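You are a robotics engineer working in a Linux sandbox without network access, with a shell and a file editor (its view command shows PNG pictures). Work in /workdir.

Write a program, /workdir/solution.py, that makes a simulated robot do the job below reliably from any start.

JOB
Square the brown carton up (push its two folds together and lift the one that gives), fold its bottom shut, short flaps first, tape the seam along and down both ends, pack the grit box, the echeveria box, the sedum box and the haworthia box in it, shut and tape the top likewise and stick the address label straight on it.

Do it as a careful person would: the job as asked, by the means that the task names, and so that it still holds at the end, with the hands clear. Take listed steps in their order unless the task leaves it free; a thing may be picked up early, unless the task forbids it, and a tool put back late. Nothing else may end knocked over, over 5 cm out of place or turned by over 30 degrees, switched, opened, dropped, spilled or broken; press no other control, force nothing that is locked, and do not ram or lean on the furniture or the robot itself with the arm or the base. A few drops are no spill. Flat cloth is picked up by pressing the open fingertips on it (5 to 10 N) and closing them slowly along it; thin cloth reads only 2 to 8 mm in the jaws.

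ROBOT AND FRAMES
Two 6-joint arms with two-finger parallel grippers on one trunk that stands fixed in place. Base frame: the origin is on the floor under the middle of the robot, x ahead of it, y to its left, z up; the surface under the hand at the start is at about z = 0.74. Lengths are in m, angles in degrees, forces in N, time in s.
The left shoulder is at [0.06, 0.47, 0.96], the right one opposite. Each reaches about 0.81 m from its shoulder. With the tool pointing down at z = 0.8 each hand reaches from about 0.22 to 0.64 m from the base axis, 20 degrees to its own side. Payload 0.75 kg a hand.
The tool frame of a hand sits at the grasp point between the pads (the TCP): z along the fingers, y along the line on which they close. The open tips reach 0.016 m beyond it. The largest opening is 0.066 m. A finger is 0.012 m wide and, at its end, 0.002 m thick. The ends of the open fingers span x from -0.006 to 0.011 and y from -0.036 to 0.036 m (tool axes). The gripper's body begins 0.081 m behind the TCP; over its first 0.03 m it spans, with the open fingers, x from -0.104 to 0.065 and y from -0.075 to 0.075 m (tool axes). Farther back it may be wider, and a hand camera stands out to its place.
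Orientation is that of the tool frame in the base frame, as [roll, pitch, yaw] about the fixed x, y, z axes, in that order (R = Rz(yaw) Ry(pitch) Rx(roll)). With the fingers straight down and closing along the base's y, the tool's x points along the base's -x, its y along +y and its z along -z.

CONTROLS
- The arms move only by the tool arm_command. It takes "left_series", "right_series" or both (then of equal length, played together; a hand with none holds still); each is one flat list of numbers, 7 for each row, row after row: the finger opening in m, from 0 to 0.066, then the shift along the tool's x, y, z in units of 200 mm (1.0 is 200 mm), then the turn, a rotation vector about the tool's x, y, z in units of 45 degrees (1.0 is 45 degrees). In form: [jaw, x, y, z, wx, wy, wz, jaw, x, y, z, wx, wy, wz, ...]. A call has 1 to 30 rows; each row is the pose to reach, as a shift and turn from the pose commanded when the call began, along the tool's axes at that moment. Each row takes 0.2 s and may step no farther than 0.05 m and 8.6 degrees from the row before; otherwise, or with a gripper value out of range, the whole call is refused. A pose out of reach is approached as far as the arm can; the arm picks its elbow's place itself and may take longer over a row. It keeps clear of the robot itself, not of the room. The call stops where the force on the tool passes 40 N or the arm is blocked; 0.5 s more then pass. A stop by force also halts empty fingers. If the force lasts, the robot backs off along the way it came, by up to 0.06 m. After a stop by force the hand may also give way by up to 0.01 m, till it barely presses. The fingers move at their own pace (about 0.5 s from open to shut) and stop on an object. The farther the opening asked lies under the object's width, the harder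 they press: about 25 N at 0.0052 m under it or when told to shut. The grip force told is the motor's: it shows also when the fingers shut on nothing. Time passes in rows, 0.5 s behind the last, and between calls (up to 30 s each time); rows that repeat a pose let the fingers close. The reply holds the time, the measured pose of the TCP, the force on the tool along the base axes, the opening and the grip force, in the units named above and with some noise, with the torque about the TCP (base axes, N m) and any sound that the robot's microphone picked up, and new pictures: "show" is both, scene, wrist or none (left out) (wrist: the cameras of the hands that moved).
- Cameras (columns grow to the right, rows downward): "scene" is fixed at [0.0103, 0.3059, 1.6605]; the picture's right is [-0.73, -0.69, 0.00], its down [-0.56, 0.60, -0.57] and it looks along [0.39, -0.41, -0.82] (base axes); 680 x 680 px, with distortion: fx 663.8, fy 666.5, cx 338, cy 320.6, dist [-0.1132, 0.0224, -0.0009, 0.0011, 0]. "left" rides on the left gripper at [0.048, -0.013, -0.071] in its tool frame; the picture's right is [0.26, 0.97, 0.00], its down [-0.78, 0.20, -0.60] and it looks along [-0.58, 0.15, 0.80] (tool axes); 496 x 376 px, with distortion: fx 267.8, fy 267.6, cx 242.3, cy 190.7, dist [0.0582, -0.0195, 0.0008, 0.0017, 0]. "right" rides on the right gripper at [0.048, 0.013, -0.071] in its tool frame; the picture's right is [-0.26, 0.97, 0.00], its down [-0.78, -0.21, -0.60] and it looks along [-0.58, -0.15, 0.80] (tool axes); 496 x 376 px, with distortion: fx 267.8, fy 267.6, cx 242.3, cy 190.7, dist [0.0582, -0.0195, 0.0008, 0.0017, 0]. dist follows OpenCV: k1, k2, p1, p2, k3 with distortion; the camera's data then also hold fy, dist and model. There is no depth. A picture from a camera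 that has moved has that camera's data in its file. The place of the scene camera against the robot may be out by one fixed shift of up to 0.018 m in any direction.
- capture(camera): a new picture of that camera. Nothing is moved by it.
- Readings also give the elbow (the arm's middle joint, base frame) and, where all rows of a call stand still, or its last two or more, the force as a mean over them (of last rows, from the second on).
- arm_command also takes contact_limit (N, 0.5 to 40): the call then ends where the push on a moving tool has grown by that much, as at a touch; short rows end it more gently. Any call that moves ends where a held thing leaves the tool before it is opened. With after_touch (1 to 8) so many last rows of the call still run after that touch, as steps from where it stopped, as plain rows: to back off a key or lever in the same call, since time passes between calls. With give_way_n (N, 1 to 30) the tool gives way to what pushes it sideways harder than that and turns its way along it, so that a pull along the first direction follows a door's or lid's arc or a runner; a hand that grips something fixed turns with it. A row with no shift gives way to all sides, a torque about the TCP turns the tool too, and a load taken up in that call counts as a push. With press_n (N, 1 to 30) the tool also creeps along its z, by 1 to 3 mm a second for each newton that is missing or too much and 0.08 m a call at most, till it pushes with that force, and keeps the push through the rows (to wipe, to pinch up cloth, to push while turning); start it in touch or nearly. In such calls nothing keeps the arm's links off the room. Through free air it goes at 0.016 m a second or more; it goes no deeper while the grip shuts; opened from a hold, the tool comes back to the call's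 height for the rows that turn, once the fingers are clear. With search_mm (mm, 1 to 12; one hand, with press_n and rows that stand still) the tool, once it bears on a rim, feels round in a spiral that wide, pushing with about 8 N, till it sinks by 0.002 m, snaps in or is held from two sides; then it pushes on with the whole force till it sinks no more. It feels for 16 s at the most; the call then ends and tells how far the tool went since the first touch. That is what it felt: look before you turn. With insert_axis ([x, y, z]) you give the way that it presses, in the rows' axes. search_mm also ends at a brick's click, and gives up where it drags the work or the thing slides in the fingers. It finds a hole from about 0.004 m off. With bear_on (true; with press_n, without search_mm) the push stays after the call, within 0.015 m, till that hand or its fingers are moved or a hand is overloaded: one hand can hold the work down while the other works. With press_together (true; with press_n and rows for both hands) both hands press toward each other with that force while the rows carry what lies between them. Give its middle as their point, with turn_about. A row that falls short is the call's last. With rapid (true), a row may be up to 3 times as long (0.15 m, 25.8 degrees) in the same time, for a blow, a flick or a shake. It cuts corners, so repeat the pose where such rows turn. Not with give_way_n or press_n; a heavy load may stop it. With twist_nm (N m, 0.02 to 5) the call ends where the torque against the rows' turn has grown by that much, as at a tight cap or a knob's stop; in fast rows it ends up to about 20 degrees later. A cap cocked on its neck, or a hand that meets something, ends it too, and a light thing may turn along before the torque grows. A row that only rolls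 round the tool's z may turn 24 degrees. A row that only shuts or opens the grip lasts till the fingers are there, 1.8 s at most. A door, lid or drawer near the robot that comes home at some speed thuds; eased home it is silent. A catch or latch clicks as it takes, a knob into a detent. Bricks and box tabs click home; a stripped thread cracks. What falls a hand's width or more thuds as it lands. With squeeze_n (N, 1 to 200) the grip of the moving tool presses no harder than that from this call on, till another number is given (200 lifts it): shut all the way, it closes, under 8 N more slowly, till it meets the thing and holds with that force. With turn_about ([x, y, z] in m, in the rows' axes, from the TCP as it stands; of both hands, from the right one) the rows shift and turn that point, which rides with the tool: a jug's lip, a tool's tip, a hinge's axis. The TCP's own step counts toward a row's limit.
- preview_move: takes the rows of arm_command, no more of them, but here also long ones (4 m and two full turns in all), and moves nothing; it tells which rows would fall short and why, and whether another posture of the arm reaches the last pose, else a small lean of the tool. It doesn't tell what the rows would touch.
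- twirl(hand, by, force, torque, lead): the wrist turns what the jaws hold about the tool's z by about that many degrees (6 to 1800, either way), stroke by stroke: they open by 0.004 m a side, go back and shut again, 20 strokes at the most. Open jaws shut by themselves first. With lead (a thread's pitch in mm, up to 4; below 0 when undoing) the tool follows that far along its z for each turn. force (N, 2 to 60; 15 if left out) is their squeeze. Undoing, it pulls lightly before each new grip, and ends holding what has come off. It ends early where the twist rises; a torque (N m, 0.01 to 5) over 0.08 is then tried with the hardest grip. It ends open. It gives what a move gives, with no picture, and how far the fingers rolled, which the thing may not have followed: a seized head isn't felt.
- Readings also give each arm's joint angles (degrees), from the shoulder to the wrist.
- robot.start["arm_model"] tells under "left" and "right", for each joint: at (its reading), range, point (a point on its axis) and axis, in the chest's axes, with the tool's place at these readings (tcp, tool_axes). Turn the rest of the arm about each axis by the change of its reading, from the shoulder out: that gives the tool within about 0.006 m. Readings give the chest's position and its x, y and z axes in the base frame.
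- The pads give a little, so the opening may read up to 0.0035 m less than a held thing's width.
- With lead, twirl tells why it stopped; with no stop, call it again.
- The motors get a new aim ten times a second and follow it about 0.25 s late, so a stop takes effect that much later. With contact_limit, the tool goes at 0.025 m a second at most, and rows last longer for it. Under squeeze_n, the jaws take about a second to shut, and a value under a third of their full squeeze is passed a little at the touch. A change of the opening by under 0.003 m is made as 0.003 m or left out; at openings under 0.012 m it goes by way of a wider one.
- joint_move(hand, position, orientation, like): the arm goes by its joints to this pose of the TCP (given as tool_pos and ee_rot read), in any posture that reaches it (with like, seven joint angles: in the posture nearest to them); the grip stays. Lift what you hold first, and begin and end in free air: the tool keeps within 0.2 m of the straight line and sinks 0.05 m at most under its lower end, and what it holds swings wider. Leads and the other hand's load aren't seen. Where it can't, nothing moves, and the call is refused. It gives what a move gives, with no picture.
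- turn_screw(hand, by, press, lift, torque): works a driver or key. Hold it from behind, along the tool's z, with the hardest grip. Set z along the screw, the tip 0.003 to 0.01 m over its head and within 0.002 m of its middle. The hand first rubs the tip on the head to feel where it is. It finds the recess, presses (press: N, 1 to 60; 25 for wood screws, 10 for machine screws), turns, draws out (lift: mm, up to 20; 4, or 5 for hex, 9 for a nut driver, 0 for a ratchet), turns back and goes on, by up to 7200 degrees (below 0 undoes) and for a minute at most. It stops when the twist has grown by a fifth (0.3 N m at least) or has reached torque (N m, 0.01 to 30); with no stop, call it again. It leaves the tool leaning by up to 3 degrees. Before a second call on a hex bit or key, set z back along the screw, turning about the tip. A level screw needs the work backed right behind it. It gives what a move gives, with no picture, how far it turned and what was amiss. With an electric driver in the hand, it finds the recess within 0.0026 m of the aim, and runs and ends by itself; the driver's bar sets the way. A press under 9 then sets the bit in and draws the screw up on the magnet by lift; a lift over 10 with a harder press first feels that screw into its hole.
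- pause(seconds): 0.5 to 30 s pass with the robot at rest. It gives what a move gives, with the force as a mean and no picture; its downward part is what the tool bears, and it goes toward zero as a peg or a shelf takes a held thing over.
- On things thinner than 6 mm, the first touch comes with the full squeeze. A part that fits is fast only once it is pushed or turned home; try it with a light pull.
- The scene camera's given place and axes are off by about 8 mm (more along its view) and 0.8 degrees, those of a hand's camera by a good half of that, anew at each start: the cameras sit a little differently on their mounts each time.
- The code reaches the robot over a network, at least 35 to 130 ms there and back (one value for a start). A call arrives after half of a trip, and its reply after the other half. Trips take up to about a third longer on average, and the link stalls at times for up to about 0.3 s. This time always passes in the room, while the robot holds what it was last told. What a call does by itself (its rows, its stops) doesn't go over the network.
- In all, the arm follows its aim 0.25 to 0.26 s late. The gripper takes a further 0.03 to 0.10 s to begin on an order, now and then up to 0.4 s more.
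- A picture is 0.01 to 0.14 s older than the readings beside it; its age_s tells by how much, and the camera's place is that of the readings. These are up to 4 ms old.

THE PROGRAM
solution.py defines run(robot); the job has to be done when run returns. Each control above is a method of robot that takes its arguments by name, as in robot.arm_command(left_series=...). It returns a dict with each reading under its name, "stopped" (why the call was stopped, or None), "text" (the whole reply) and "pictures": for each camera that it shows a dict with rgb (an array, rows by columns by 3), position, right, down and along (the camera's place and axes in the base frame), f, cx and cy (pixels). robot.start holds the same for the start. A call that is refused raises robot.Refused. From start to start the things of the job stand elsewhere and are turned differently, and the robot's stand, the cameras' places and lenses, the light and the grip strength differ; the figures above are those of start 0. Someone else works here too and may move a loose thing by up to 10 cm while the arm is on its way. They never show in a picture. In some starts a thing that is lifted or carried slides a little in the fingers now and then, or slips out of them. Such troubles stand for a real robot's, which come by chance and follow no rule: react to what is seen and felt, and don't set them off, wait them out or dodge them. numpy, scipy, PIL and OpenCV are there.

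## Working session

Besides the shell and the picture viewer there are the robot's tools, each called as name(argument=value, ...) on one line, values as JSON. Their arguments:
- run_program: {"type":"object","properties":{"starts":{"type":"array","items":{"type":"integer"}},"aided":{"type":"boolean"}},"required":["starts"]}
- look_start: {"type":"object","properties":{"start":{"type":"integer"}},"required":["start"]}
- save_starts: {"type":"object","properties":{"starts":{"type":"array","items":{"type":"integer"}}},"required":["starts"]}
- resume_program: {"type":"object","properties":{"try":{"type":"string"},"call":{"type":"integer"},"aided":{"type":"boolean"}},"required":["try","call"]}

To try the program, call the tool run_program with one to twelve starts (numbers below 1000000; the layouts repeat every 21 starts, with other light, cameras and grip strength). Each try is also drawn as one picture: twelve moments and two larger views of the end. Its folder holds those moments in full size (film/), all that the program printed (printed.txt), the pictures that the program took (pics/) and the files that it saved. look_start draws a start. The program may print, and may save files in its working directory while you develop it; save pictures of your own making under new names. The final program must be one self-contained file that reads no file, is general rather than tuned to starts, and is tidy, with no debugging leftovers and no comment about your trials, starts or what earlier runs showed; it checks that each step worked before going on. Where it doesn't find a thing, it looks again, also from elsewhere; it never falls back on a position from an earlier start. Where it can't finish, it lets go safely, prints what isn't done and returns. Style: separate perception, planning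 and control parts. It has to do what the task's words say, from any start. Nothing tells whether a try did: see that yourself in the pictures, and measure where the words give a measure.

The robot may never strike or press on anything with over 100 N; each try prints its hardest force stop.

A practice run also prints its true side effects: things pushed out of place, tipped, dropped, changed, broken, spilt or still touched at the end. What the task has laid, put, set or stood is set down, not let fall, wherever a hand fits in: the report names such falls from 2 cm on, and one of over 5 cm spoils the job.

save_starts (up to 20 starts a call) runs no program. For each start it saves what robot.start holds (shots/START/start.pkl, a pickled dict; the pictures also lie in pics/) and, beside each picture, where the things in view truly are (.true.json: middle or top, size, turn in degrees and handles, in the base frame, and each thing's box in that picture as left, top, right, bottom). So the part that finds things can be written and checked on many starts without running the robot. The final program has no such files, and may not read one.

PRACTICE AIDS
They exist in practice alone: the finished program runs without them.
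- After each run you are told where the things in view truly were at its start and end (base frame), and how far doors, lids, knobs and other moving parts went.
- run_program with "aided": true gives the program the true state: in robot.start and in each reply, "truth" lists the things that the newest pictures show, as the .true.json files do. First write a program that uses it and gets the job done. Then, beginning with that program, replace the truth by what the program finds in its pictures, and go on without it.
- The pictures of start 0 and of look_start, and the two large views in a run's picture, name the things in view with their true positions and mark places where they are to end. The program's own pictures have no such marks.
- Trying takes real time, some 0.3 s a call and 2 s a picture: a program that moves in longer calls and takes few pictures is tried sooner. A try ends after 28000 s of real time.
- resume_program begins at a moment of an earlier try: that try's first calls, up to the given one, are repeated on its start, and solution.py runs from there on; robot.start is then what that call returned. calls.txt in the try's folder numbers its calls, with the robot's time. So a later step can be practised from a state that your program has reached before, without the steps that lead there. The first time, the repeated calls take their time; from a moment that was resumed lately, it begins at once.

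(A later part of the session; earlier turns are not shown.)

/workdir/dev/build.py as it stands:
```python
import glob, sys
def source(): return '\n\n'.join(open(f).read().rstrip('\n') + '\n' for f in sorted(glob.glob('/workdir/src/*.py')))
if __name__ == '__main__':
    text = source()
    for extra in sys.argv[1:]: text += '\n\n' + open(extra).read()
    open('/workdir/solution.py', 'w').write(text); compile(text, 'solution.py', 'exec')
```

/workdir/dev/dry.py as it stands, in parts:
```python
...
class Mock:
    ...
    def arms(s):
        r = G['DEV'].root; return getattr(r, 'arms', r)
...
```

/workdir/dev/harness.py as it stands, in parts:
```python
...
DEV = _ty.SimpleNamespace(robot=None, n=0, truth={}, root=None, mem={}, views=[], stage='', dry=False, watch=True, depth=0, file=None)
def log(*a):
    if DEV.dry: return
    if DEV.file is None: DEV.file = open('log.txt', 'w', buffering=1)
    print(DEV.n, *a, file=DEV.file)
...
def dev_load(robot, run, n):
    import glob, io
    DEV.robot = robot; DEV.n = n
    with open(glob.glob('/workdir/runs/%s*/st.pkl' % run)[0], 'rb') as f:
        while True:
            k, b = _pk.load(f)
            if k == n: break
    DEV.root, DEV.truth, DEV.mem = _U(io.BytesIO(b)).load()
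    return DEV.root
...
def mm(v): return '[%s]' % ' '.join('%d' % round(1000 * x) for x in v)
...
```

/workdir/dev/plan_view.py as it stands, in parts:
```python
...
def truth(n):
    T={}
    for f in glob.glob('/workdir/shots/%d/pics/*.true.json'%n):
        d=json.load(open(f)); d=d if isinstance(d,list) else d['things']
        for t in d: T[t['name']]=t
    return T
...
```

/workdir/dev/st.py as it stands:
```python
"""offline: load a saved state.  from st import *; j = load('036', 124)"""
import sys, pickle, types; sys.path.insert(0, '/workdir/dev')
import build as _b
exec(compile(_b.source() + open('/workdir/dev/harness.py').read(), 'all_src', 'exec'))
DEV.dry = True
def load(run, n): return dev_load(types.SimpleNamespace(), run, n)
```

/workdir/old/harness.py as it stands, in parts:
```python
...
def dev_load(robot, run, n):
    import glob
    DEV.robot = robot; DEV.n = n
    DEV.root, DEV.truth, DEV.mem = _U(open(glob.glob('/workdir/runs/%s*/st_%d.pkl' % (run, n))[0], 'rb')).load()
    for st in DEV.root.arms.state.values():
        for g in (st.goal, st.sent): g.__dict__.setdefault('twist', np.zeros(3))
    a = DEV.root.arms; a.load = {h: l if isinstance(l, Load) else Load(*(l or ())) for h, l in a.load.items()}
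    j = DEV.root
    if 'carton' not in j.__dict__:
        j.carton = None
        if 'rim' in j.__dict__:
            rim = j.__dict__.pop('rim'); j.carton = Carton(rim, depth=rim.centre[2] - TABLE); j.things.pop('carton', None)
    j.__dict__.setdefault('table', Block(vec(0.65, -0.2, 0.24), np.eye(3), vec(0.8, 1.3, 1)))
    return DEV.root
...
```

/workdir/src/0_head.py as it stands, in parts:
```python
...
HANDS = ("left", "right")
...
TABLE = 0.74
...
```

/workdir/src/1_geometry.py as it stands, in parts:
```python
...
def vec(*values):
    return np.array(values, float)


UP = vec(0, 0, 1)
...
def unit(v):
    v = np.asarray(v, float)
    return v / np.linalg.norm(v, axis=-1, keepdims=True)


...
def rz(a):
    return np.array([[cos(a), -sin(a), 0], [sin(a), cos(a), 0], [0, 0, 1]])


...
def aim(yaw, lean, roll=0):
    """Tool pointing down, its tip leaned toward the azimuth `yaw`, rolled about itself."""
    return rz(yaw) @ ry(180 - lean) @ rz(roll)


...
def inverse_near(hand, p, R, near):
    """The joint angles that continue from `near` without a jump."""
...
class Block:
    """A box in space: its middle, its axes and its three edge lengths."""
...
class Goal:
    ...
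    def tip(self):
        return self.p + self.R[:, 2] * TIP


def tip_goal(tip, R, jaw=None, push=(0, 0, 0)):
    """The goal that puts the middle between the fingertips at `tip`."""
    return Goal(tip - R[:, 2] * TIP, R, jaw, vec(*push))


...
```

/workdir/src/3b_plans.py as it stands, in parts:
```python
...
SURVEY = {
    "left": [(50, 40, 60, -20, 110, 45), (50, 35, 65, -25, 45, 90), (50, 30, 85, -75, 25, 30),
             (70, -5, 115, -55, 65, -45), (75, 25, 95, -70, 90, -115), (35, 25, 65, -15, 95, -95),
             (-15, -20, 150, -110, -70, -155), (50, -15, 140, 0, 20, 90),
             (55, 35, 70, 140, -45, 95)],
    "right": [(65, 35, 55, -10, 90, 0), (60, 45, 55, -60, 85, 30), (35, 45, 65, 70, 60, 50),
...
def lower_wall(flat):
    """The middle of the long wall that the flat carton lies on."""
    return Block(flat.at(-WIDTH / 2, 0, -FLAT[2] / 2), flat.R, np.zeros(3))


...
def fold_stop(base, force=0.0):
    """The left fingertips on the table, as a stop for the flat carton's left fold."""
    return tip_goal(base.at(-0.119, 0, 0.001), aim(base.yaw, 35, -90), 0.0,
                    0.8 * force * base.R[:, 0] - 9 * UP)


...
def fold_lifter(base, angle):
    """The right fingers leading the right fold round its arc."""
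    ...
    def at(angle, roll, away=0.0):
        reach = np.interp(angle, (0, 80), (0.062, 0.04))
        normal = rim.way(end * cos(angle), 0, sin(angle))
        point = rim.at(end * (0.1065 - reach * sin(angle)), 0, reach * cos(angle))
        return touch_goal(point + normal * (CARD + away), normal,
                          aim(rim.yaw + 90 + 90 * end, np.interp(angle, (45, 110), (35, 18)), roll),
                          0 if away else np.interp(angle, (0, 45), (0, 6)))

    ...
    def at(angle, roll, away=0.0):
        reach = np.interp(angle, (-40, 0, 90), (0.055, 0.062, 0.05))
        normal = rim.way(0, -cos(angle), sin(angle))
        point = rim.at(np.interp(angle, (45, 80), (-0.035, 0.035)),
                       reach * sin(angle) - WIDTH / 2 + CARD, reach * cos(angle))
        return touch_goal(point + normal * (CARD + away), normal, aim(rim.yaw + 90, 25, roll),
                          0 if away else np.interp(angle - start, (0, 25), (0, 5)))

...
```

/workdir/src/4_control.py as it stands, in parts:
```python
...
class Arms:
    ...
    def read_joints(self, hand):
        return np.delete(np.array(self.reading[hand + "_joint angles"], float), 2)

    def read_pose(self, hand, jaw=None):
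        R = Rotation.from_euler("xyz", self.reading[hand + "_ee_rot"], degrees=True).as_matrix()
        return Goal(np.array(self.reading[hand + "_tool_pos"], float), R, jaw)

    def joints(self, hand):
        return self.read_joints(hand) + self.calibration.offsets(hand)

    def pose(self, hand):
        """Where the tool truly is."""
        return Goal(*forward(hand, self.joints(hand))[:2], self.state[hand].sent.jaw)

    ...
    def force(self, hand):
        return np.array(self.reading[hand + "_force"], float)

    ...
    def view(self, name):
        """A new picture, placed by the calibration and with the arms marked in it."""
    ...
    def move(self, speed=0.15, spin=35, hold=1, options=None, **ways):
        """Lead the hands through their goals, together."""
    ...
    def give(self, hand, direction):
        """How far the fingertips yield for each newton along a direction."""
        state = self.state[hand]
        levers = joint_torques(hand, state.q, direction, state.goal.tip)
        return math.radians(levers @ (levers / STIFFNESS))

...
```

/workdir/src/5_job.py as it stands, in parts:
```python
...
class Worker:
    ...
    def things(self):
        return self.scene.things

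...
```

View /workdir/tmp/m.png

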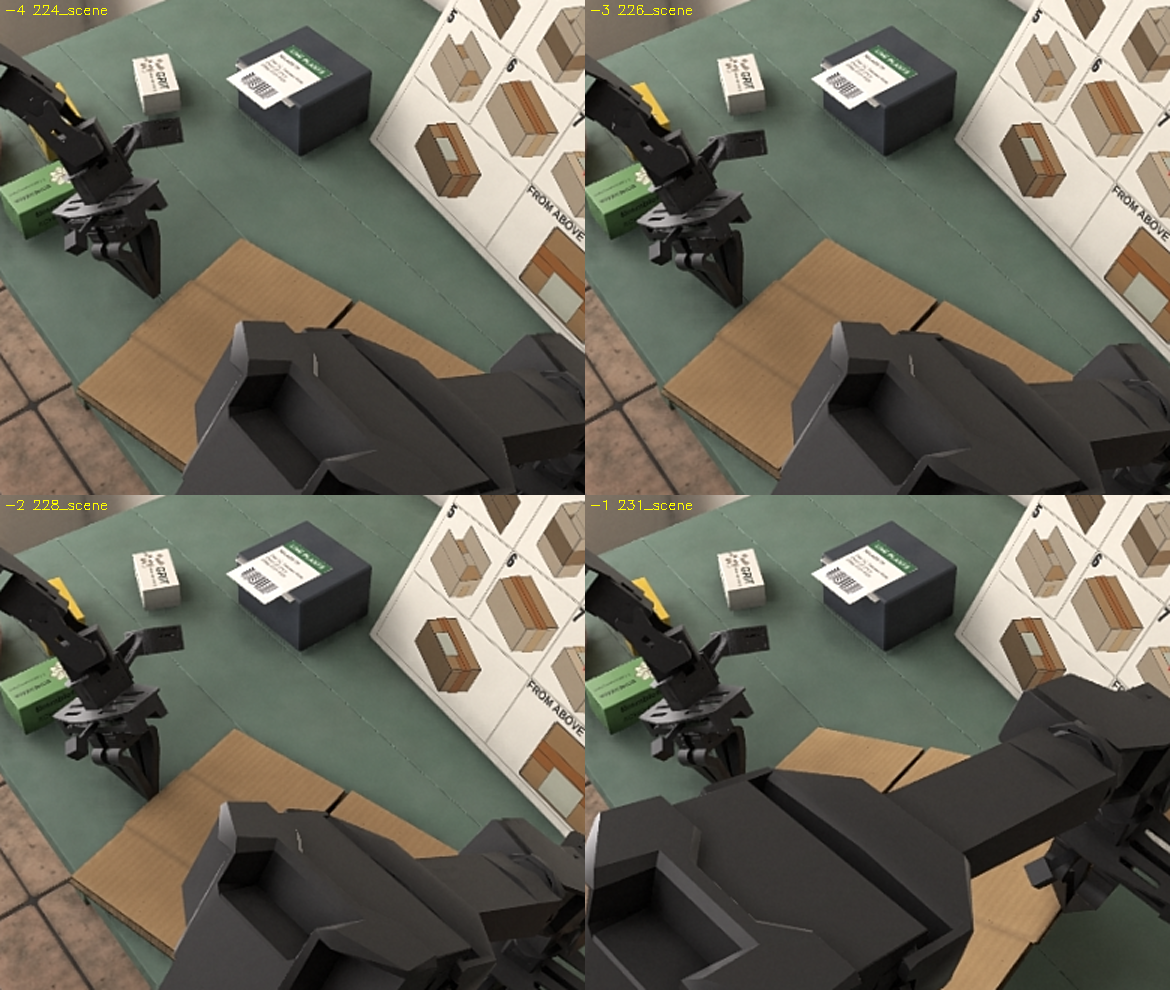

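```bash
cd /workdir && cat > tmp/t.py <<'E'
from st import *
for run,n in (('053_start2',43),('053_start6',43),('053_start0',88)):
    j0 = load(run, n-1); q0={h:j0.arms.read_joints(h) for h in HANDS}
    j = load(run, n); a=j.arms
    for h in HANDS:
        if np.abs(q0[h]-a.read_joints(h)).max()>1: print(run,h,q0[h],'->',a.read_joints(h), a.reading['stopped'], a.reading['text'][:100])
print(SURVEY)
for run,n in (('053_start10',204),('053_start9',204),('053_start7',232),('053_start1',303),('053_start4',345)):
    j = load(run,n); a=j.arms; b=lower_wall(j.things['flat'])
    print(run,[('%.2f'%(1000*a.give(h,b.R[:,0])), mm(a.state[h].sent.p-a.read_pose(h).p), a.joints(h).round()) for h in HANDS], mm((a.pose('right').tip-a.pose('left').tip)@b.R))
E
./py tmp/t.py
```

```text
053_start2 left [ 50.  -14.7 139.9   0.1  20.3  89.9] -> [ 51.5   1.6 116.9  38.2  -1.3 100.1] None time: 44.4
left_tool_pos: [0.379, 0.0735, 1.0227]
left_ee_rot: [-127.9, -41.2, -113.5]
left_force: [
053_start6 left [ 49.8 -14.7 140.    0.2  20.2  89.3] -> [ 51.3   1.6 116.9  38.3  -1.2 100. ] None time: 45.1
left_tool_pos: [0.3796, 0.0747, 1.022]
left_ee_rot: [-128.0, -41.1, -113.2]
left_force: [
053_start0 right [  64.9    0.1  125.1 -126.2   20.   -68.6] -> [  58.9   10.   107.5 -121.2    1.3  -26.8] None time: 96.1
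left_tool_pos: [0.3442, 0.496, 1.092]
left_ee_rot: [179.0, 10.0, -180.0]
left_force: [0.7
{'left': [(50, 40, 60, -20, 110, 45), (50, 35, 65, -25, 45, 90), (50, 30, 85, -75, 25, 30), (70, -5, 115, -55, 65, -45), (75, 25, 95, -70, 90, -115), (35, 25, 65, -15, 95, -95), (-15, -20, 150, -110, -70, -155), (50, -15, 140, 0, 20, 90), (55, 35, 70, 140, -45, 95)], 'right': [(65, 35, 55, -10, 90, 0), (60, 45, 55, -60, 85, 30), (35, 45, 65, 70, 60, 50), (60, 40, 55, 120, -75, 50), (25, -10, 145, 145, 20, -20), (-20, 15, 95, 75, 75, 0), (20, 5, 105, -15, 25, 5), (65, 0, 125, -125, 20, -70), (40, 40, 55, -145, -55, 140)]}
053_start10 [('1.38', '[-10 -18 6]', array([51., 51., 76., 35., 24., 38.])), ('3.00', '[-4 42 14]', array([  4.,  38.,  94.,  10.,  50., -18.]))] [374 -1 2]
053_start9 [('1.75', '[-16 -22 9]', array([48., 54., 71., 38., 31., 27.])), ('2.71', '[-1 39 14]', array([  4.,  35., 102.,  11.,  45., -13.]))] [374 -1 4]
053_start7 [('1.40', '[-10 -17 6]', array([50., 49., 81., 39., 23., 32.])), ('3.08', '[-4 44 14]', array([  6.,  39.,  93.,  10.,  50., -15.]))] [374 -1 3]Traceback (most recent call last):
  File "/workdir/tmp/t.py", line 9, in <module>
    j = load(run,n); a=j.arms; b=lower_wall(j.things['flat'])
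  File "/workdir/dev/st.py", line 6, in load
    def load(run, n): return dev_load(types.SimpleNamespace(), run, n)
                             ~~~~~~~~^^^^^^^^^^^^^^^^^^^^^^^^^^^^^^^^^
  File "all_src", line 2260, in dev_load
EOFError: Ran out of input
```

```bash
cd /workdir && grep -l "blocked" runs/*/printed.txt runs/*/log.txt 2>/dev/null | tr '\n' ' '; echo; cat > tmp/t.py <<'E'
from st import *
import io,glob
def load_old(run,n):
    DEV.robot=None
    with open(glob.glob('/workdir/runs/%s*/st_%d.pkl'%(run,n))[0],'rb') as f: return _U(f).load()
import st
_U=st._U
for n in (97,98,99,100,101,103):
    try:
        r=load_old('036',n); j=r[0]; a=j.arms
        print(n,[(mm(a.state[h].sent.p-a.read_pose(h).p), a.force(h).round(), a.read_joints(h).round()) for h in HANDS])
    except Exception as e: print(n,repr(e))
for run,ns in (('053_start10',(203,204,205,206)),('053_start9',(204,205,206))):
  for n in ns:
    j = load(run,n); a=j.arms
    print(run,n,[(mm(a.state[h].sent.p-a.read_pose(h).p), a.force(h).round(), (inverse_near(h,a.state[h].sent.p,a.state[h].sent.R,a.read_joints(h))-a.read_joints(h)).round(1)) for h in HANDS])
E
./py tmp/t.py; sed -n '203,207p' runs/053_start10/calls.txt
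```

```text
runs/006_start8/printed.txt runs/007_start1/printed.txt runs/038_start13/printed.txt runs/053_start1/printed.txt runs/053_start10/printed.txt runs/053_start4/printed.txt runs/053_start7/printed.txt runs/053_start9/printed.txt runs/053_start1/log.txt runs/053_start10/log.txt runs/053_start4/log.txt runs/053_start7/log.txt runs/053_start9/log.txt 
97 KeyError('Job')
98 KeyError('Job')
99 KeyError('Job')
100 KeyError('Job')
101 KeyError('Job')
103 KeyError('Job')
053_start10 203 [('[-10 -18 6]', array([-8., 20., 14.]), array([ 2. ,  0. , -0.8,  0.7, -1.4, -0. ])), ('[-4 42 14]', array([  9., -16.,  -3.]), array([ 4.6, -1.9,  0.3,  2.4,  0.5,  0.4]))]
053_start10 204 [('[-10 -18 6]', array([-8., 20., 14.]), array([ 2. ,  0. , -0.8,  0.7, -1.4, -0. ])), ('[-4 42 14]', array([  9., -16.,  -3.]), array([ 4.6, -1.9,  0.3,  2.4,  0.5,  0.4]))]
053_start10 205 [('[-6 -4 -3]', array([-5., 10., 14.]), array([ 0.7,  0.3, -0.1, -0.2, -0.1,  0.3])), ('[-2 34 15]', array([ 2., -9.,  1.]), array([ 3.7, -1.6, -0.6,  1.4,  0.3,  0.7]))]
053_start10 206 [('[0 0 0]', array([-2.,  4.,  5.]), array([ 0.1, -0.1,  0.2, -0.1, -0.1,  0.1])), ('[0 0 0]', array([ 0., -0., -1.]), array([-0.1, -0.1,  0.1,  0. ,  0. , -0. ]))]
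053_start9 204 [('[-16 -22 9]', array([-4., 15., 13.]), array([ 2.5, -0.4, -0.6,  0.8, -1. ,  0. ])), ('[-1 39 14]', array([  7., -14.,  -3.]), array([ 4.5, -1.9, -0. ,  2. ,  0.6,  0.3]))]
053_start9 205 [('[-6 -6 0]', array([-1.,  7., 12.]), array([ 0.9,  0. , -0. , -0.2, -0.4,  0.3])), ('[0 32 14]', array([  2., -11.,  -0.]), array([ 3.6, -1.4, -0.7,  1.4,  0.1,  0.5]))]
053_start9 206 [('[0 0 0]', array([-3.,  5.,  5.]), array([ 0. , -0.2,  0.2,  0. , -0. , -0. ])), ('[0 0 0]', array([-1.,  0., -1.]), array([ 0. , -0.1,  0.1, -0. , -0.1,  0.1]))]
203 237.7 s arm_command
204 237.7 s capture
205 243.8 s arm_command
206 247.5 s arm_command
207 247.5 s capture
```

```bash
cd /workdir && cat >> dev/harness.py <<'E'
def dev_resume(robot, *runs):
    """find the saved state that matches robot.start among these runs (prefixes)"""
    import glob, io
    DEV.robot = robot
    if DEV.dry: return dev_load(robot, *DRY)
    best = None
    for f in [f for r in runs for f in glob.glob('/workdir/runs/%s*/calls.txt' % r)]:
        for line in open(f):
            w = line.split()
            if len(w) > 2 and w[0].isdigit() and abs(float(w[1]) - robot.start['time']) < 0.35:
                try: j = dev_load(robot, f.split('/')[-2] + '/', int(w[0]))
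                except (EOFError, IndexError): continue
                d = sum(np.abs(np.array(j.arms.reading[h + '_joint angles']) - robot.start[h + '_joint angles']).max() for h in HANDS) + abs(j.arms.reading['time'] - robot.start['time'])
                if best is None or d <= best[0]: best = d, f.split('/')[-2] + '/', int(w[0])
    j = dev_load(robot, *best[1:]); log('resumed', best); return j
E
sed -i "s#with open(glob.glob('/workdir/runs/%s\*/st.pkl' % run)\[0\], 'rb') as f:#with open('/workdir/runs/%sst.pkl' % run if run.endswith('/') else glob.glob('/workdir/runs/%s*/st.pkl' % run)[0], 'rb') as f:#" dev/harness.py; grep -n "st.pkl" dev/harness.py; cat dev/dry.py; cat > tmp/e.py <<'E'
DRY = ('053_start10/', 204)
def trial(robot):
    j = dev_resume(robot, '053'); a = j.arms
    base = lower_wall(j.things['flat'])
    def gap(): return mm((a.pose('right').tip - a.pose('left').tip) @ base.R)
    for ang, F in ((6, 16), (7, 20), (7, 24), (7, 27), (7, 30), (10, 30), (13, 30), (17, 28), (22, 24)):
        g = fold_lifter(base, ang); g = replace(g, push=unit(g.push) * F)
        a.move(left=fold_stop(base, F), right=g, speed=0.01, hold=3)
        log(ang, F, gap(), [mm(a.state[h].sent.p - a.read_pose(h).p) for h in HANDS])
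E
./go 0
```

```text
17:    with open('st.pkl', 'ab') as f:
22:    with open('/workdir/runs/%sst.pkl' % run if run.endswith('/') else glob.glob('/workdir/runs/%s*/st.pkl' % run)[0], 'rb') as f:
"""run solution.py against an ideal mock robot (catches errors and reach failures)"""
import sys; sys.path.insert(0, '/workdir/dev')
import runpy, os, sys, pickle, numpy as np, io, contextlib
from scipy.spatial.transform import Rotation
os.makedirs('/tmp/dry', exist_ok=True); os.chdir('/tmp/dry')
G = runpy.run_path('/workdir/solution.py'); G = G['run'].__globals__
START = pickle.load(open('/workdir/shots/13/start.pkl', 'rb'))
class Mock:
    class Refused(Exception): pass
    start = START; width = 0.0
    def arms(s):
        r = G['DEV'].root; return getattr(r, 'arms', r)
    def out(s, h, p, R, jaw, near):
        q = G['inverse_near'](h, p, R, near)
        if q is None: print('   MOCK: out of reach', h, p); q = near
        return {h + '_tool_pos': list(p), h + '_ee_rot': list(Rotation.from_matrix(R).as_euler('xyz', True)), h + '_joint angles': list(np.insert(q, 2, 0)), h + '_grip_width': jaw or s.width}
    def arm_command(s, **k):
        r = {'stopped': None}; a = s.arms()
        if 'squeeze_n' in k: s.width = 0.0465 if k['squeeze_n'] < 100 else 0.021
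        for h in ('left', 'right'):
            if h + '_series' in k:
                rows = np.reshape(k[h + '_series'], (-1, 7)); st = a.state[h].sent; q = a.read_joints(h); assert len(rows) <= 30
                for row in rows:
                    p, R = st.p + st.R @ row[1:4] * 0.2, st.R @ G['turned'](row[4:] * 45); o = s.out(h, p, R, row[0], q); q = np.delete(o[h + '_joint angles'], 2)
                r.update(o)
        s.check(r)
        return r
    def check(s, r):
        a = s.arms(); q = {h: np.delete(r.get(h + '_joint angles', a.reading[h + '_joint angles']), 2) + a.calibration.offsets(h) for h in ('left', 'right')}
        L, R = (G['body_spheres'](h, q[h], a.state[h].sent.jaw) for h in q); g = (G['cdist'](L[0], R[0]) - L[1][:, None] - R[1]).min()
        if g < 0.03: print('   MOCK: arms %.0f mm apart after call' % (g * 1000), G['DEV'].n + 1)
    def joint_move(s, hand, position, orientation, like):
        return dict(s.out(hand, np.array(position), Rotation.from_euler('xyz', orientation, True).as_matrix(), s.arms().opening(hand), np.delete(like, 2)), stopped=None)
    def capture(s, camera): return {'pictures': START['pictures'], 'stopped': None}
    def pause(s, seconds): return {'stopped': None}
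G['DEV'].dry = True; G['Calibration'].solve = lambda *a: None
Block, vec = G['Block'], G['vec']
TH = {k: Block(*b) for k, b in pickle.load(open('/workdir/tmp/gauged.pkl', 'rb'))[int(sys.argv[1]) if sys.argv[1:] else 13].items()}
G['find_table'] = lambda v: Block(vec(0.6, -0.2, 0.24), np.eye(3), vec(0.7, 1.3, 1))
def find(s, name, views, reach=None): s.things.setdefault(name, TH[name]); return True
G['Scene'].find = find; G['Scene'].refit = lambda s, name, views: (s.things[name], 2); G['Scene'].update = lambda *a: None
G['find_carton'] = lambda v, c, *a, **k: (c, 2); G['find_held_gun'] = lambda v, t, h: (h, 2)
exec(open('/workdir/dev/dry_more.py').read())
G['run'](Mock()); print('dry run ok, calls up to', G['DEV'].n)
end at call 213 real 0 s
dry run ok, calls up to 213
```

resume_program(try="053_start10", call=204, aided=true)

```text
start 10: the program ran to its end; ended at 245 s after 8 calls; force stops 0; side effects: plant carton is still touched; picture: runs/054_start10/film.png
truly, at the start (base frame, m): brown carton middle [0.44, -0.105, 0.742], turned -76.0 degrees; grit box middle [0.581, 0.243, 0.756], turned -111.0 degrees; brown carton inside top [0.399, -0.115, 0.818], turned -76.0 degrees; echeveria box middle [0.383, 0.095, 0.76], turned -169.0 degrees; sedum box middle [0.444, 0.252, 0.76], turned 82.0 degrees; haworthia box middle [0.525, 0.133, 0.76], turned 48.0 degrees; address label middle [0.667, 0.105, 0.815], turned -87.0 degrees; brown carton left bottom flap middle [0.352, -0.091, 0.748], turned to 0.0 degrees (shut 90.0, open 0.0); brown carton front bottom flap middle [0.356, -0.126, 0.742], turned to 0.0 degrees (shut 90.0, open 0.0); brown carton left wall middle [0.432, -0.071, 0.748], turned to 2.0 degrees (shut 90.0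, open 0.0); brown carton left top flap middle [0.512, -0.051, 0.748], turned to 0.0 degrees (shut 90.0, open 0.0); brown carton back bottom flap middle [0.392, -0.271, 0.751], turned to 0.0 degrees (shut 90.0, open 0.0); brown carton front top flap middle [0.524, -0.084, 0.742], turned to 0.0 degrees (shut 90.0, open 0.0); brown carton back wall middle [0.476, -0.25, 0.751], turned to 178.0 degrees (shut 90.0, open 0.0); brown carton right bottom flap middle [0.405, -0.304, 0.744], turned to -0.0 degrees (shut 90.0, open 0.0); brown carton right wall middle [0.485, -0.285, 0.744], turned to 2.0 degrees (shut 90.0, open 0.0)
truly, at the end (base frame, m): brown carton middle [0.433, -0.151, 0.742], turned -74.0 degrees; grit box middle [0.581, 0.243, 0.756], turned -111.0 degrees; echeveria box middle [0.379, 0.141, 0.76], turned -180.0 degrees; sedum box middle [0.444, 0.252, 0.76], turned 82.0 degrees; haworthia box middle [0.344, 0.259, 0.76], turned 60.0 degrees; address label middle [0.667, 0.105, 0.815], turned -87.0 degrees; brown carton right wall middle [0.483, -0.33, 0.744], turned to 2.0 degrees (shut 90.0, open 0.0); brown carton left wall middle [0.424, -0.117, 0.749], turned to 2.0 degrees (shut 90.0, open 0.0); brown carton left top flap middle [0.503, -0.095, 0.749], turned to -0.1 degrees (shut 90.0, open 0.0); brown carton back wall middle [0.474, -0.296, 0.751], turned to 178.0 degrees (shut 90.0, open 0.0); brown carton right bottom flap middle [0.404, -0.352, 0.744], turned to 0.1 degrees (shut 90.0, open 0.0); brown carton left bottom flap middle [0.344, -0.14, 0.748], turned to 0.0 degrees (shut 90.0, open 0.0); brown carton back bottom flap middle [0.391, -0.319, 0.751], turned to 0.0 degrees (shut 90.0, open 0.0); brown carton back top flap middle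 [0.557, -0.272, 0.751], turned to 0.1 degrees (shut 90.0, open 0.0); brown carton front top flap middle [0.516, -0.128, 0.743], turned to 0.5 degrees (shut 90.0, open 0.0); brown carton front bottom flap middle [0.35, -0.175, 0.742], turned to 0.2 degrees (shut 90.0, open 0.0)
truly, parts that move: brown carton left bottom flap turns from 90 (shut) to 0 (open) degrees: 0 at the start, 0 to 0 on the way, 0 at the end; brown carton front bottom flap turns from 90 (shut) to 0 (open) degrees: 0 at the start, 0 to 0.2 on the way, 0.2 at the end; brown carton left wall turns from 90 (shut) to 0 (open) degrees: 2 at the start, 2 to 2 on the way, 2 at the end; brown carton left top flap turns from 90 (shut) to 0 (open) degrees: 0 at the start, -0.1 to 0 on the way, -0.1 at the end; brown carton back bottom flap turns from 90 (shut) to 0 (open) degrees: 0 at the start, 0 to 0 on the way, 0 at the end; brown carton front top flap turns from 90 (shut) to 0 (open) degrees: 0 at the start, 0 to 0.5 on the way, 0.5 at the end; brown carton back wall turns from 90 (shut) to 0 (open) degrees: 178 at the start, 178 to 178 on the way, 178 at the end; brown carton right bottom flap turns from 90 (shut) to 0 (open) degrees: -0 at the start, -0 to 0.1 on the way, 0.1 at the end
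FAILED in  Failure('a move was stopped: stopped in row 4 (right hand): the arm was blocked; the commanded pose is now the measured one')
end at call 212 real 16 s
```

```bash
cd /workdir && head -14 runs/054_start10/log.txt | cut -c1-250
```

```text
204 resumed (np.float64(0.30000000000000426), '053_start10/', 204)
206 trial L e[0 1 0] F[-7 20 15] w0 R e[-3 7 -2] F[4 -14 -1] w0 | [453 -223 748] -74 Z[1.0 0.3 0.0] bbf=0 fbf=0 lbf=0 lw=2 rbf=0
206 6 16 [373 -2 11] ['[-12 -20 8]', '[1 39 17]']
208 trial L e[0 1 0] F[-6 20 13] w0 R e[-3 7 -3] F[6 -18 -2] w0 | [453 -223 748] -74 Z[1.0 0.3 0.0] bbf=0 fbf=0 lbf=0 lw=2 rbf=0
208 7 20 [373 -1 14] ['[-15 -25 12]', '[-4 51 16]']
210 trial L e[0 0 0] F[-7 23 14] w0 R e[-3 7 -1] F[6 -22 -2] w0 | [453 -223 748] -74 Z[1.0 0.3 0.0] bbf=0 fbf=0 lbf=0 lw=2 rbf=0
210 7 24 [372 -2 14] ['[-18 -29 16]', '[-7 62 15]']
211    ODD arm_command {'stopped': 'stopped in row 4 (right hand): the arm was blocked; the commanded pose is now the measured one'}
212 trial L e[0 0 0] F[-1 2 3] w0 R e[0 0 0] F[2 1 0] w0 | [454 -223 747] -74 Z[1.0 0.3 -0.0] bbf=0 fbf=0 lbf=0 lw=2 rbf=0
212 Traceback (most recent call last):
  File "solution.py", line 2352, in run
    try: trial(robot)
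         ~~~~~^^^^^^^
  File "solution.py", line 2385, in trial
```

```bash
cd /workdir
cat > tmp/e.py <<'E'
DRY = ('053_start10/', 200)
def true_base():
    t = DEV.truth['brown carton']; return Block(vec(*t['centre'][:2], TABLE), rz(t['yaw']), np.zeros(3))
def lw(): return DEV.truth['left wall']['now']
def attempt(j, leanL, leanR, h):
    a = j.arms; base = true_base(); X = base.R[:, 0]
    def L(x, z, F, down=9): return tip_goal(base.at(x, 0, z), aim(base.yaw, leanL, -90), 0.0, F * X - down * UP)
    def R(x, z, F, down=0): return tip_goal(base.at(x, 0, z), aim(base.yaw + 180, leanR, 90), 0.0, -F * X - down * UP)
    DEV.watch = False
    a.move(left=L(-0.122, 0.012, 0, 0), right=R(0.275, 0.012, 0), speed=0.05)
    a.move(left=L(-0.118, 0.001, 0), right=R(0.275, 0.001, 0, 5), speed=0.02, hold=2)
    z0 = a.pose('right').tip[2] - TABLE; zl = a.pose('left').tip[2] - TABLE
    z = z0 + h
    for _ in range(3):
        a.move(right=R(0.268, z, 0), speed=0.02, hold=2); e = a.pose('right').tip[2] - TABLE - z0 - h
        if abs(e) < 0.0005: break
        z -= e
    log('ATTEMPT', leanL, leanR, h, 'table at', round(zl * 1000, 1), round(z0 * 1000, 1), 'height error %.1f' % (e * 1000))
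    a.move(right=R(0.256, z, 2), speed=0.01, hold=1)
    for F, up in ((5, 0), (8, 0.002), (11, 0.005), (14, 0.008), (17, 0.01), (20, 0.012), (23, 0.012)):
        a.move(left=L(-0.118, 0.001, F), right=R(0.255, z + up, F), speed=0.01, hold=3); a.view('scene', 'x', True)
        log('  F', F, 'L', mm((a.pose('left').tip - base.centre) @ base.R), 'R', mm((a.pose('right').tip - base.centre) @ base.R), 'dz %.1f' % (1000 * (a.pose('right').tip[2] - TABLE - z0)), round(a.force('right') @ X), 'lw', lw(), 'z', DEV.truth['left wall']['centre'][2])
        if lw() > 3.5: break
    a.move(left=L(-0.118, 0.001, 0), right=R(0.258, z + 0.004, 0), speed=0.02)
    a.move(left=L(-0.13, 0.012, 0, 0), right=R(0.28, 0.03, 0), speed=0.04); a.view('scene', 'x', True); log('  rest', lw())
    if lw() > 2.05:
        a.move(right=[R(0.28, 0.06, 0), R(0.16, 0.06, 0), R(0.16, 0.011, 0, 6), R(0.16, 0.05, 0), R(0.28, 0.05, 0)], speed=0.08); a.view('scene', 'x', True); log('  flattened', lw())
def trial(robot):
    j = dev_resume(robot, '053')
    for how in ((45, 40, 0.007), (45, 40, 0.0055), (45, 8, 0.003), (35, 40, 0.007)): attempt(j, *how)
E
./go 0
```

```text
end at call 292 real 1 s
dry run ok, calls up to 292
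```

resume_program(try="053_start10", call=200, aided=true)

```text
start 10: the program ran to its end; ended at 300 s after 65 calls; force stops 0; side effects: plant carton is still touched; picture: runs/055_start10/film.png
truly, at the start (base frame, m): brown carton middle [0.44, -0.105, 0.742], turned -76.0 degrees; grit box middle [0.581, 0.243, 0.756], turned -111.0 degrees; brown carton inside top [0.399, -0.115, 0.818], turned -76.0 degrees; echeveria box middle [0.383, 0.095, 0.76], turned -169.0 degrees; sedum box middle [0.444, 0.252, 0.76], turned 82.0 degrees; haworthia box middle [0.525, 0.133, 0.76], turned 48.0 degrees; address label middle [0.667, 0.105, 0.815], turned -87.0 degrees; brown carton left bottom flap middle [0.352, -0.091, 0.748], turned to 0.0 degrees (shut 90.0, open 0.0); brown carton front bottom flap middle [0.356, -0.126, 0.742], turned to 0.0 degrees (shut 90.0, open 0.0); brown carton left wall middle [0.432, -0.071, 0.748], turned to 2.0 degrees (shut 90.0, open 0.0); brown carton left top flap middle [0.512, -0.051, 0.748], turned to 0.0 degrees (shut 90.0, open 0.0); brown carton back bottom flap middle [0.392, -0.271, 0.751], turned to 0.0 degrees (shut 90.0, open 0.0); brown carton front top flap middle [0.524, -0.084, 0.742], turned to 0.0 degrees (shut 90.0, open 0.0); brown carton back wall middle [0.476, -0.25, 0.751], turned to 178.0 degrees (shut 90.0, open 0.0); brown carton right bottom flap middle [0.405, -0.304, 0.744], turned to -0.0 degrees (shut 90.0, open 0.0); brown carton right wall middle [0.485, -0.285, 0.744], turned to 2.0 degrees (shut 90.0, open 0.0)
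truly, at the end (base frame, m): brown carton middle [0.43, -0.153, 0.743], turned -73.0 degrees; grit box middle [0.581, 0.243, 0.756], turned -111.0 degrees; echeveria box middle [0.379, 0.141, 0.76], turned -180.0 degrees; sedum box middle [0.444, 0.252, 0.76], turned 82.0 degrees; haworthia box middle [0.344, 0.259, 0.76], turned 60.0 degrees; address label middle [0.667, 0.105, 0.815], turned -87.0 degrees; brown carton left wall middle [0.42, -0.12, 0.75], turned to 2.0 degrees (shut 90.0, open 0.0); brown carton back wall middle [0.474, -0.297, 0.75], turned to 178.0 degrees (shut 90.0, open 0.0); brown carton right bottom flap middle [0.405, -0.354, 0.743], turned to -0.0 degrees (shut 90.0, open 0.0); brown carton left top flap middle [0.499, -0.096, 0.75], turned to 0.0 degrees (shut 90.0, open 0.0); brown carton left bottom flap middle [0.341, -0.144, 0.75], turned to 0.0 degrees (shut 90.0, open 0.0); brown carton back top flap middle [0.557, -0.272, 0.75], turned to 0.1 degrees (shut 90.0, open 0.0); brown carton back bottom flap middle [0.391, -0.322, 0.75], turned to 0.1 degrees (shut 90.0, open 0.0); brown carton front top flap middle [0.513, -0.128, 0.743], turned to 0.3 degrees (shut 90.0, open 0.0); brown carton front bottom flap middle [0.348, -0.178, 0.743], turned to -0.0 degrees (shut 90.0, open 0.0); red tape gun middle [0.605, -0.532, 0.769], turned -10.0 degrees
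truly, parts that move: brown carton left bottom flap turns from 90 (shut) to 0 (open) degrees: 0 at the start, 0 to 0 on the way, 0 at the end; brown carton front bottom flap turns from 90 (shut) to 0 (open) degrees: 0 at the start, 0 to 0 on the way, -0 at the end; brown carton left wall turns from 90 (shut) to 0 (open) degrees: 2 at the start, 2 to 2 on the way, 2 at the end; brown carton left top flap turns from 90 (shut) to 0 (open) degrees: 0 at the start, 0 to 0 on the way, 0 at the end; brown carton back bottom flap turns from 90 (shut) to 0 (open) degrees: 0 at the start, 0 to 0.1 on the way, 0.1 at the end; brown carton front top flap turns from 90 (shut) to 0 (open) degrees: 0 at the start, 0 to 0.3 on the way, 0.3 at the end; brown carton back wall turns from 90 (shut) to 0 (open) degrees: 178 at the start, 178 to 178 on the way, 178 at the end; brown carton right bottom flap turns from 90 (shut) to 0 (open) degrees: -0 at the start, -0 to -0 on the way, -0 at the end
FAILED in  Failure('a move was stopped: stopped in row 4 (right hand): the arm was blocked (hand on something outside); the commanded pose is now the measured on
end at call 265 real 83 s
```

```bash
cd /workdir && grep -E "ATTEMPT|  F |rest|flatt|ODD" runs/055_start10/log.txt | cut -c1-200; ls runs/055_start10/pics | wc -l
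```

```text
205 ATTEMPT 45 40 0.007 table at 1.6 21.0 height error 1.0
208   F 5 L [-119 0 2] R [241 2 28] dz 7.1 3 lw 2.0 z 0.748
210   F 8 L [-118 0 2] R [232 1 31] dz 9.5 1 lw 2.0 z 0.748
212   F 11 L [-116 0 2] R [224 0 32] dz 11.1 2 lw 2.0 z 0.748
214   F 14 L [-115 -1 2] R [213 -1 36] dz 15.1 1 lw 2.0 z 0.748
216   F 17 L [-106 -20 3] R [205 -2 39] dz 17.5 1 lw 2.0 z 0.748
218   F 20 L [-106 -23 2] R [196 -1 41] dz 19.9 2 lw 2.0 z 0.748
220   F 23 L [-103 -27 5] R [188 -1 41] dz 20.2 2 lw 2.0 z 0.749
223   rest 2.0
228 ATTEMPT 45 40 0.0055 table at 2.0 23.1 height error 1.5
231   F 5 L [-119 1 1] R [241 2 28] dz 4.7 3 lw 2.0 z 0.748
233   F 8 L [-118 0 1] R [230 1 30] dz 6.7 1 lw 2.0 z 0.748
235   F 11 L [-116 0 2] R [222 1 32] dz 9.2 3 lw 2.0 z 0.748
237   F 14 L [-115 -2 1] R [212 0 36] dz 12.4 1 lw 2.0 z 0.748
239   F 17 L [-108 -23 2] R [204 0 38] dz 15.2 1 lw 2.0 z 0.748
241   F 20 L [-107 -24 3] R [196 0 39] dz 15.9 2 lw 2.0 z 0.748
243   F 23 L [-104 -26 5] R [187 -1 39] dz 16.3 3 lw 2.0 z 0.749
246   rest 2.0
251 ATTEMPT 45 8 0.003 table at 1.8 1.2 height error 1.9
254   F 5 L [-120 2 2] R [252 1 3] dz 2.2 5 lw 2.0 z 0.75
256   F 8 L [-120 2 2] R [252 -1 4] dz 2.7 8 lw 2.0 z 0.751
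258   F 11 L [-119 2 1] R [253 -1 7] dz 5.9 12 lw 2.0 z 0.751
260   F 14 L [-119 2 1] R [253 -1 10] dz 8.3 15 lw 2.0 z 0.752
262   F 17 L [-118 2 2] R [252 -2 12] dz 10.8 19 lw 2.0 z 0.752
264   F 20 L [-118 2 1] R [253 -2 15] dz 13.9 21 lw 2.0 z 0.753
265    ODD arm_command {'stopped': 'stopped in row 4 (right hand): the arm was blocked (hand on something outside); the commanded pose is now the measured one'}
46
```

```bash
cd /workdir && sed -i 's/for how in .*: attempt/for how in ((45, 27, 0.007), (45, 27, 0.0055), (45, 27, 0.0085), (35, 27, 0.007), (35, 27, 0.004)): attempt/; s/, (23, 0.012))/)/; s/for _ in range(3)/for _ in range(5)/' tmp/e.py && ./go 0
```

```text
end at call 315 real 1 s
dry run ok, calls up to 315
```

resume_program(try="053_start10", call=200, aided=true)

```text
start 10: the program ran to its end; ended at 326 s after 91 calls; force stops 0; side effects: plant carton is still touched; picture: runs/056_start10/film.png
truly, at the start (base frame, m): brown carton middle [0.44, -0.105, 0.742], turned -76.0 degrees; grit box middle [0.581, 0.243, 0.756], turned -111.0 degrees; brown carton inside top [0.399, -0.115, 0.818], turned -76.0 degrees; echeveria box middle [0.383, 0.095, 0.76], turned -169.0 degrees; sedum box middle [0.444, 0.252, 0.76], turned 82.0 degrees; haworthia box middle [0.525, 0.133, 0.76], turned 48.0 degrees; address label middle [0.667, 0.105, 0.815], turned -87.0 degrees; brown carton left bottom flap middle [0.352, -0.091, 0.748], turned to 0.0 degrees (shut 90.0, open 0.0); brown carton front bottom flap middle [0.356, -0.126, 0.742], turned to 0.0 degrees (shut 90.0, open 0.0); brown carton left wall middle [0.432, -0.071, 0.748], turned to 2.0 degrees (shut 90.0, open 0.0); brown carton left top flap middle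 [0.512, -0.051, 0.748], turned to 0.0 degrees (shut 90.0, open 0.0); brown carton back bottom flap middle [0.392, -0.271, 0.751], turned to 0.0 degrees (shut 90.0, open 0.0); brown carton front top flap middle [0.524, -0.084, 0.742], turned to 0.0 degrees (shut 90.0, open 0.0); brown carton back wall middle [0.476, -0.25, 0.751], turned to 178.0 degrees (shut 90.0, open 0.0); brown carton right bottom flap middle [0.405, -0.304, 0.744], turned to -0.0 degrees (shut 90.0, open 0.0); brown carton right wall middle [0.485, -0.285, 0.744], turned to 2.0 degrees (shut 90.0, open 0.0)
truly, at the end (base frame, m): brown carton middle [0.417, -0.107, 0.746], turned -73.0 degrees; grit box middle [0.581, 0.243, 0.756], turned -111.0 degrees; brown carton inside top [0.378, -0.122, 0.823], turned -73.0 degrees; echeveria box middle [0.379, 0.148, 0.76], turned 179.0 degrees; sedum box middle [0.444, 0.252, 0.76], turned 82.0 degrees; haworthia box middle [0.344, 0.259, 0.76], turned 60.0 degrees; address label middle [0.667, 0.105, 0.815], turned -87.0 degrees; brown carton left wall middle [0.407, -0.074, 0.754], turned to 2.0 degrees (shut 90.0, open 0.0); brown carton left bottom flap middle [0.328, -0.097, 0.754], turned to 0.0 degrees (shut 90.0, open 0.0); brown carton left top flap middle [0.486, -0.05, 0.754], turned to 0.0 degrees (shut 90.0, open 0.0); brown carton right wall middle [0.47, -0.284, 0.742], turned to 2.0 degrees (shut 90.0, open 0.0); brown carton front bottom flap middle [0.334, -0.132, 0.746], turned to 0.0 degrees (shut 90.0, open 0.0); brown carton front top flap middle [0.5, -0.082, 0.746], turned to 0.3 degrees (shut 90.0, open 0.0); brown carton back wall middle [0.46, -0.251, 0.75], turned to 178.0 degrees (shut 90.0, open 0.0); red tape gun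 middle [0.597, -0.526, 0.769], turned -1.0 degrees; brown carton back bottom flap middle [0.377, -0.275, 0.75], turned to 0.0 degrees (shut 90.0, open 0.0)
truly, parts that move: brown carton left bottom flap turns from 90 (shut) to 0 (open) degrees: 0 at the start, 0 to 0 on the way, 0 at the end; brown carton front bottom flap turns from 90 (shut) to 0 (open) degrees: 0 at the start, 0 to 0 on the way, 0 at the end; brown carton left wall turns from 90 (shut) to 0 (open) degrees: 2 at the start, 2 to 4.3 on the way, 2 at the end; brown carton left top flap turns from 90 (shut) to 0 (open) degrees: 0 at the start, 0 to 0 on the way, 0 at the end; brown carton back bottom flap turns from 90 (shut) to 0 (open) degrees: 0 at the start, 0 to 0 on the way, 0 at the end; brown carton front top flap turns from 90 (shut) to 0 (open) degrees: 0 at the start, 0 to 0.3 on the way, 0.3 at the end; brown carton back wall turns from 90 (shut) to 0 (open) degrees: 178 at the start, 175.7 to 178 on the way, 178 at the end; brown carton right bottom flap turns from 90 (shut) to 0 (open) degrees: -0 at the start, -0 to -0 on the way, -0 at the end
end at call 291 real 129 s
```

```bash
cd /workdir && grep -E "ATTEMPT|  F |rest|flatt|ODD" runs/056_start10/log.txt | cut -c1-200
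```

```text
204 ATTEMPT 45 27 0.007 table at 1.2 1.5 height error 0.3
207   F 5 L [-118 1 2] R [253 -1 10] dz 8.8 6 lw 2.0 z 0.748
209   F 8 L [-117 2 2] R [253 0 12] dz 10.3 10 lw 2.0 z 0.749
211   F 11 L [-116 3 2] R [254 -2 15] dz 13.3 12 lw 3.8 z 0.751
214   rest 2.0
218 ATTEMPT 45 27 0.0055 table at 1.3 1.3 height error -0.2
221   F 5 L [-118 3 1] R [252 0 7] dz 5.8 7 lw 2.0 z 0.748
223   F 8 L [-118 4 2] R [253 0 9] dz 7.9 10 lw 2.0 z 0.749
225   F 11 L [-118 4 1] R [252 -2 11] dz 10.1 13 lw 2.0 z 0.749
227   F 14 L [-117 5 2] R [253 -1 15] dz 14.0 16 lw 2.0 z 0.75
229   F 17 L [-117 4 2] R [253 -1 16] dz 14.7 18 lw 2.0 z 0.75
231   F 20 L [-117 4 2] R [253 -1 19] dz 18.1 21 lw 2.0 z 0.751
234   rest 2.0
238 ATTEMPT 45 27 0.0085 table at 1.9 1.7 height error 0.5
241   F 5 L [-117 0 2] R [253 -1 13] dz 11.0 7 lw 2.0 z 0.748
243   F 8 L [-117 0 1] R [229 0 16] dz 14.4 1 lw 2.0 z 0.748
245   F 11 L [-115 1 2] R [223 -1 16] dz 14.6 2 lw 2.0 z 0.748
247   F 14 L [-115 0 2] R [215 -3 19] dz 17.2 1 lw 2.0 z 0.748
249   F 17 L [-109 -16 2] R [205 -5 22] dz 20.6 1 lw 2.0 z 0.748
251   F 20 L [-107 -22 2] R [197 -4 24] dz 22.5 2 lw 2.0 z 0.748
254   rest 2.0
258 ATTEMPT 35 27 0.007 table at 0.7 1.7 height error -0.1
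261   F 5 L [-122 1 1] R [248 0 9] dz 7.6 5 lw 2.0 z 0.748
263   F 8 L [-119 2 1] R [251 0 12] dz 9.8 10 lw 2.0 z 0.749
265   F 11 L [-118 2 1] R [252 -1 16] dz 13.9 12 lw 4.3 z 0.751
268   rest 2.0
275 ATTEMPT 35 27 0.004 table at 1.3 1.7 height error 1.1
278   F 5 L [-121 -2 1] R [249 0 4] dz 2.3 5 lw 2.0 z 0.748
280   F 8 L [-119 0 2] R [251 0 4] dz 2.2 9 lw 2.0 z 0.748
282   F 11 L [-119 -1 1] R [252 -1 7] dz 5.1 12 lw 2.0 z 0.749
284   F 14 L [-118 0 2] R [252 -2 10] dz 8.7 15 lw 2.0 z 0.75
286   F 17 L [-117 0 2] R [253 -2 12] dz 10.7 17 lw 2.0 z 0.75
288   F 20 L [-117 -1 2] R [252 -2 15] dz 13.3 21 lw 2.0 z 0.751
291   rest 2.0
```

```bash
cd /workdir && grep -E "MOVED|^2(8[6-9]|9)" runs/056_start10/log.txt | cut -c1-200
cat > tmp/e.py <<'E'
DRY = ('053_start10/', 200)
def true_base():
    t = DEV.truth['brown carton']; return Block(vec(*t['centre'][:2], TABLE), rz(t['yaw']), np.zeros(3))
def lw(): return DEV.truth['left wall']['now']
def attempt(j, leanL, leanR, h):
    a = j.arms; base = true_base(); X = base.R[:, 0]
    def L(x, z, F, down=9): return tip_goal(base.at(x, 0, z), aim(base.yaw, leanL, -90), 0.0, F * X - down * UP)
    def R(x, z, F, down=0): return tip_goal(base.at(x, 0, z), aim(base.yaw + 180, leanR, 90), 0.0, -F * X - down * UP)
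    DEV.watch = False
    a.move(left=L(-0.125, 0.012, 0, 0), right=R(0.275, 0.012, 0), speed=0.05)
    a.move(left=L(-0.119, 0.001, 0), right=R(0.275, 0.001, 0, 5), speed=0.02, hold=2)
    z0 = a.pose('right').tip[2] - TABLE
    z = z0 + h
    for _ in range(5):
        a.move(right=R(0.266, z, 0), speed=0.02, hold=2); e = a.pose('right').tip[2] - TABLE - z0 - h
        if abs(e) < 0.0006: break
        z -= e
    a.move(right=R(0.255, z, 3), speed=0.01, hold=2); dz = a.pose('right').tip[2] - TABLE - z0; out = []
    for F, up in ((5, 0.002), (7, 0.006), (9, 0.009), (11, 0.01), (13, 0.01), (16, 0.01), (19, 0.01)):
        a.move(left=L(-0.119, 0.001, F), right=R(0.254, z + up, F), speed=0.02, hold=2); a.view('scene', 'x', True)
        gap = (a.pose('right').tip - a.pose('left').tip) @ X
        out.append('%d:%.1f' % (-round(a.force('right') @ -X), lw()))
        if gap < 0.36: out.append('OVER'); break
        if lw() > 2.6: break
    log('ATTEMPT', leanL, leanR, 'dz %.1f %.1f' % (1000 * (e + h), 1000 * dz), 'gap %.1f' % (1000 * gap), *out)
    a.move(left=L(-0.119, 0.001, 0), right=R(0.256, z + 0.004, 0), speed=0.02, hold=3)
    a.move(right=R(0.275, 0.02, 0), speed=0.04); a.move(left=L(-0.125, 0.012, 0, 0), speed=0.04); a.view('scene', 'x', True)
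def trial(robot):
    j = dev_resume(robot, '053')
    for how in ((35, -8, 0.002), (35, -20, 0.002), (45, -8, 0.002), (35, 27, 0.006), (35, 27, 0.007), (35, 27, 0.008), (35, 27, 0.009), (35, 27, 0.0095), (35, 18, 0.007), (35, 18, 0.009), (35, 8, 0.007), (35, 8, 0.009), (25, 27, 0.008), (55, 27, 0.008)): attempt(j, *how)
E
./go 0
```

```text
205    MOVED brown carton [0.435, -0.159, 0.742] -74.0 -> [0.431, -0.146, 0.742] -74.0 tilt 0 since 204 hand 0.13
219    MOVED brown carton [0.43, -0.15, 0.742] -74.0 -> [0.427, -0.137, 0.742] -74.0 tilt 0 since 218 hand 0.13
239    MOVED brown carton [0.427, -0.14, 0.742] -74.0 -> [0.423, -0.128, 0.742] -74.0 tilt 0 since 238 hand 0.13
259    MOVED brown carton [0.426, -0.14, 0.742] -73.0 -> [0.422, -0.127, 0.742] -73.0 tilt 0 since 258 hand 0.13
276    MOVED brown carton [0.423, -0.13, 0.742] -74.0 -> [0.42, -0.118, 0.742] -74.0 tilt 0 since 275 hand 0.13
286   F 17 L [-117 0 2] R [253 -2 12] dz 10.7 17 lw 2.0 z 0.75
287 attempt L e[0 -1 1] F[-8 22 11] w0 R e[-3 2 0] F[9 -19 -3] w0 | [441 -191 752] -74 Z[1.0 0.3 -0.0] bbf=0 fbf=0 lbf=0 lw=2 rbf=0?
288   F 20 L [-117 -1 2] R [252 -2 15] dz 13.3 21 lw 2.0 z 0.751
289 attempt L e[0 -1 1] F[-1 2 12] w0 R e[-2 2 1] F[-6 -1 1] w0 | [445 -190 746] -73 Z[1.0 0.3 0.0] bbf=0 fbf=0 lbf=0 lw=2 rbf=0?
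290    MOVED brown carton [0.423, -0.119, 0.742] -73.0 -> [0.417, -0.107, 0.746] -73.0 tilt 2 since 289 hand 0.13
290 attempt L e[-2 -1 -2] F[2 -4 -5] w0 R e[-1 1 -2] F[0 0 -4] w0 | [438 -178 748] -73 Z[1.0 0.3 -0.0] bbf=0 fbf=0 lbf=0 lw=2 rbf=0?
291   rest 2.0
end at call 396 real 1 s
dry run ok, calls up to 396
```

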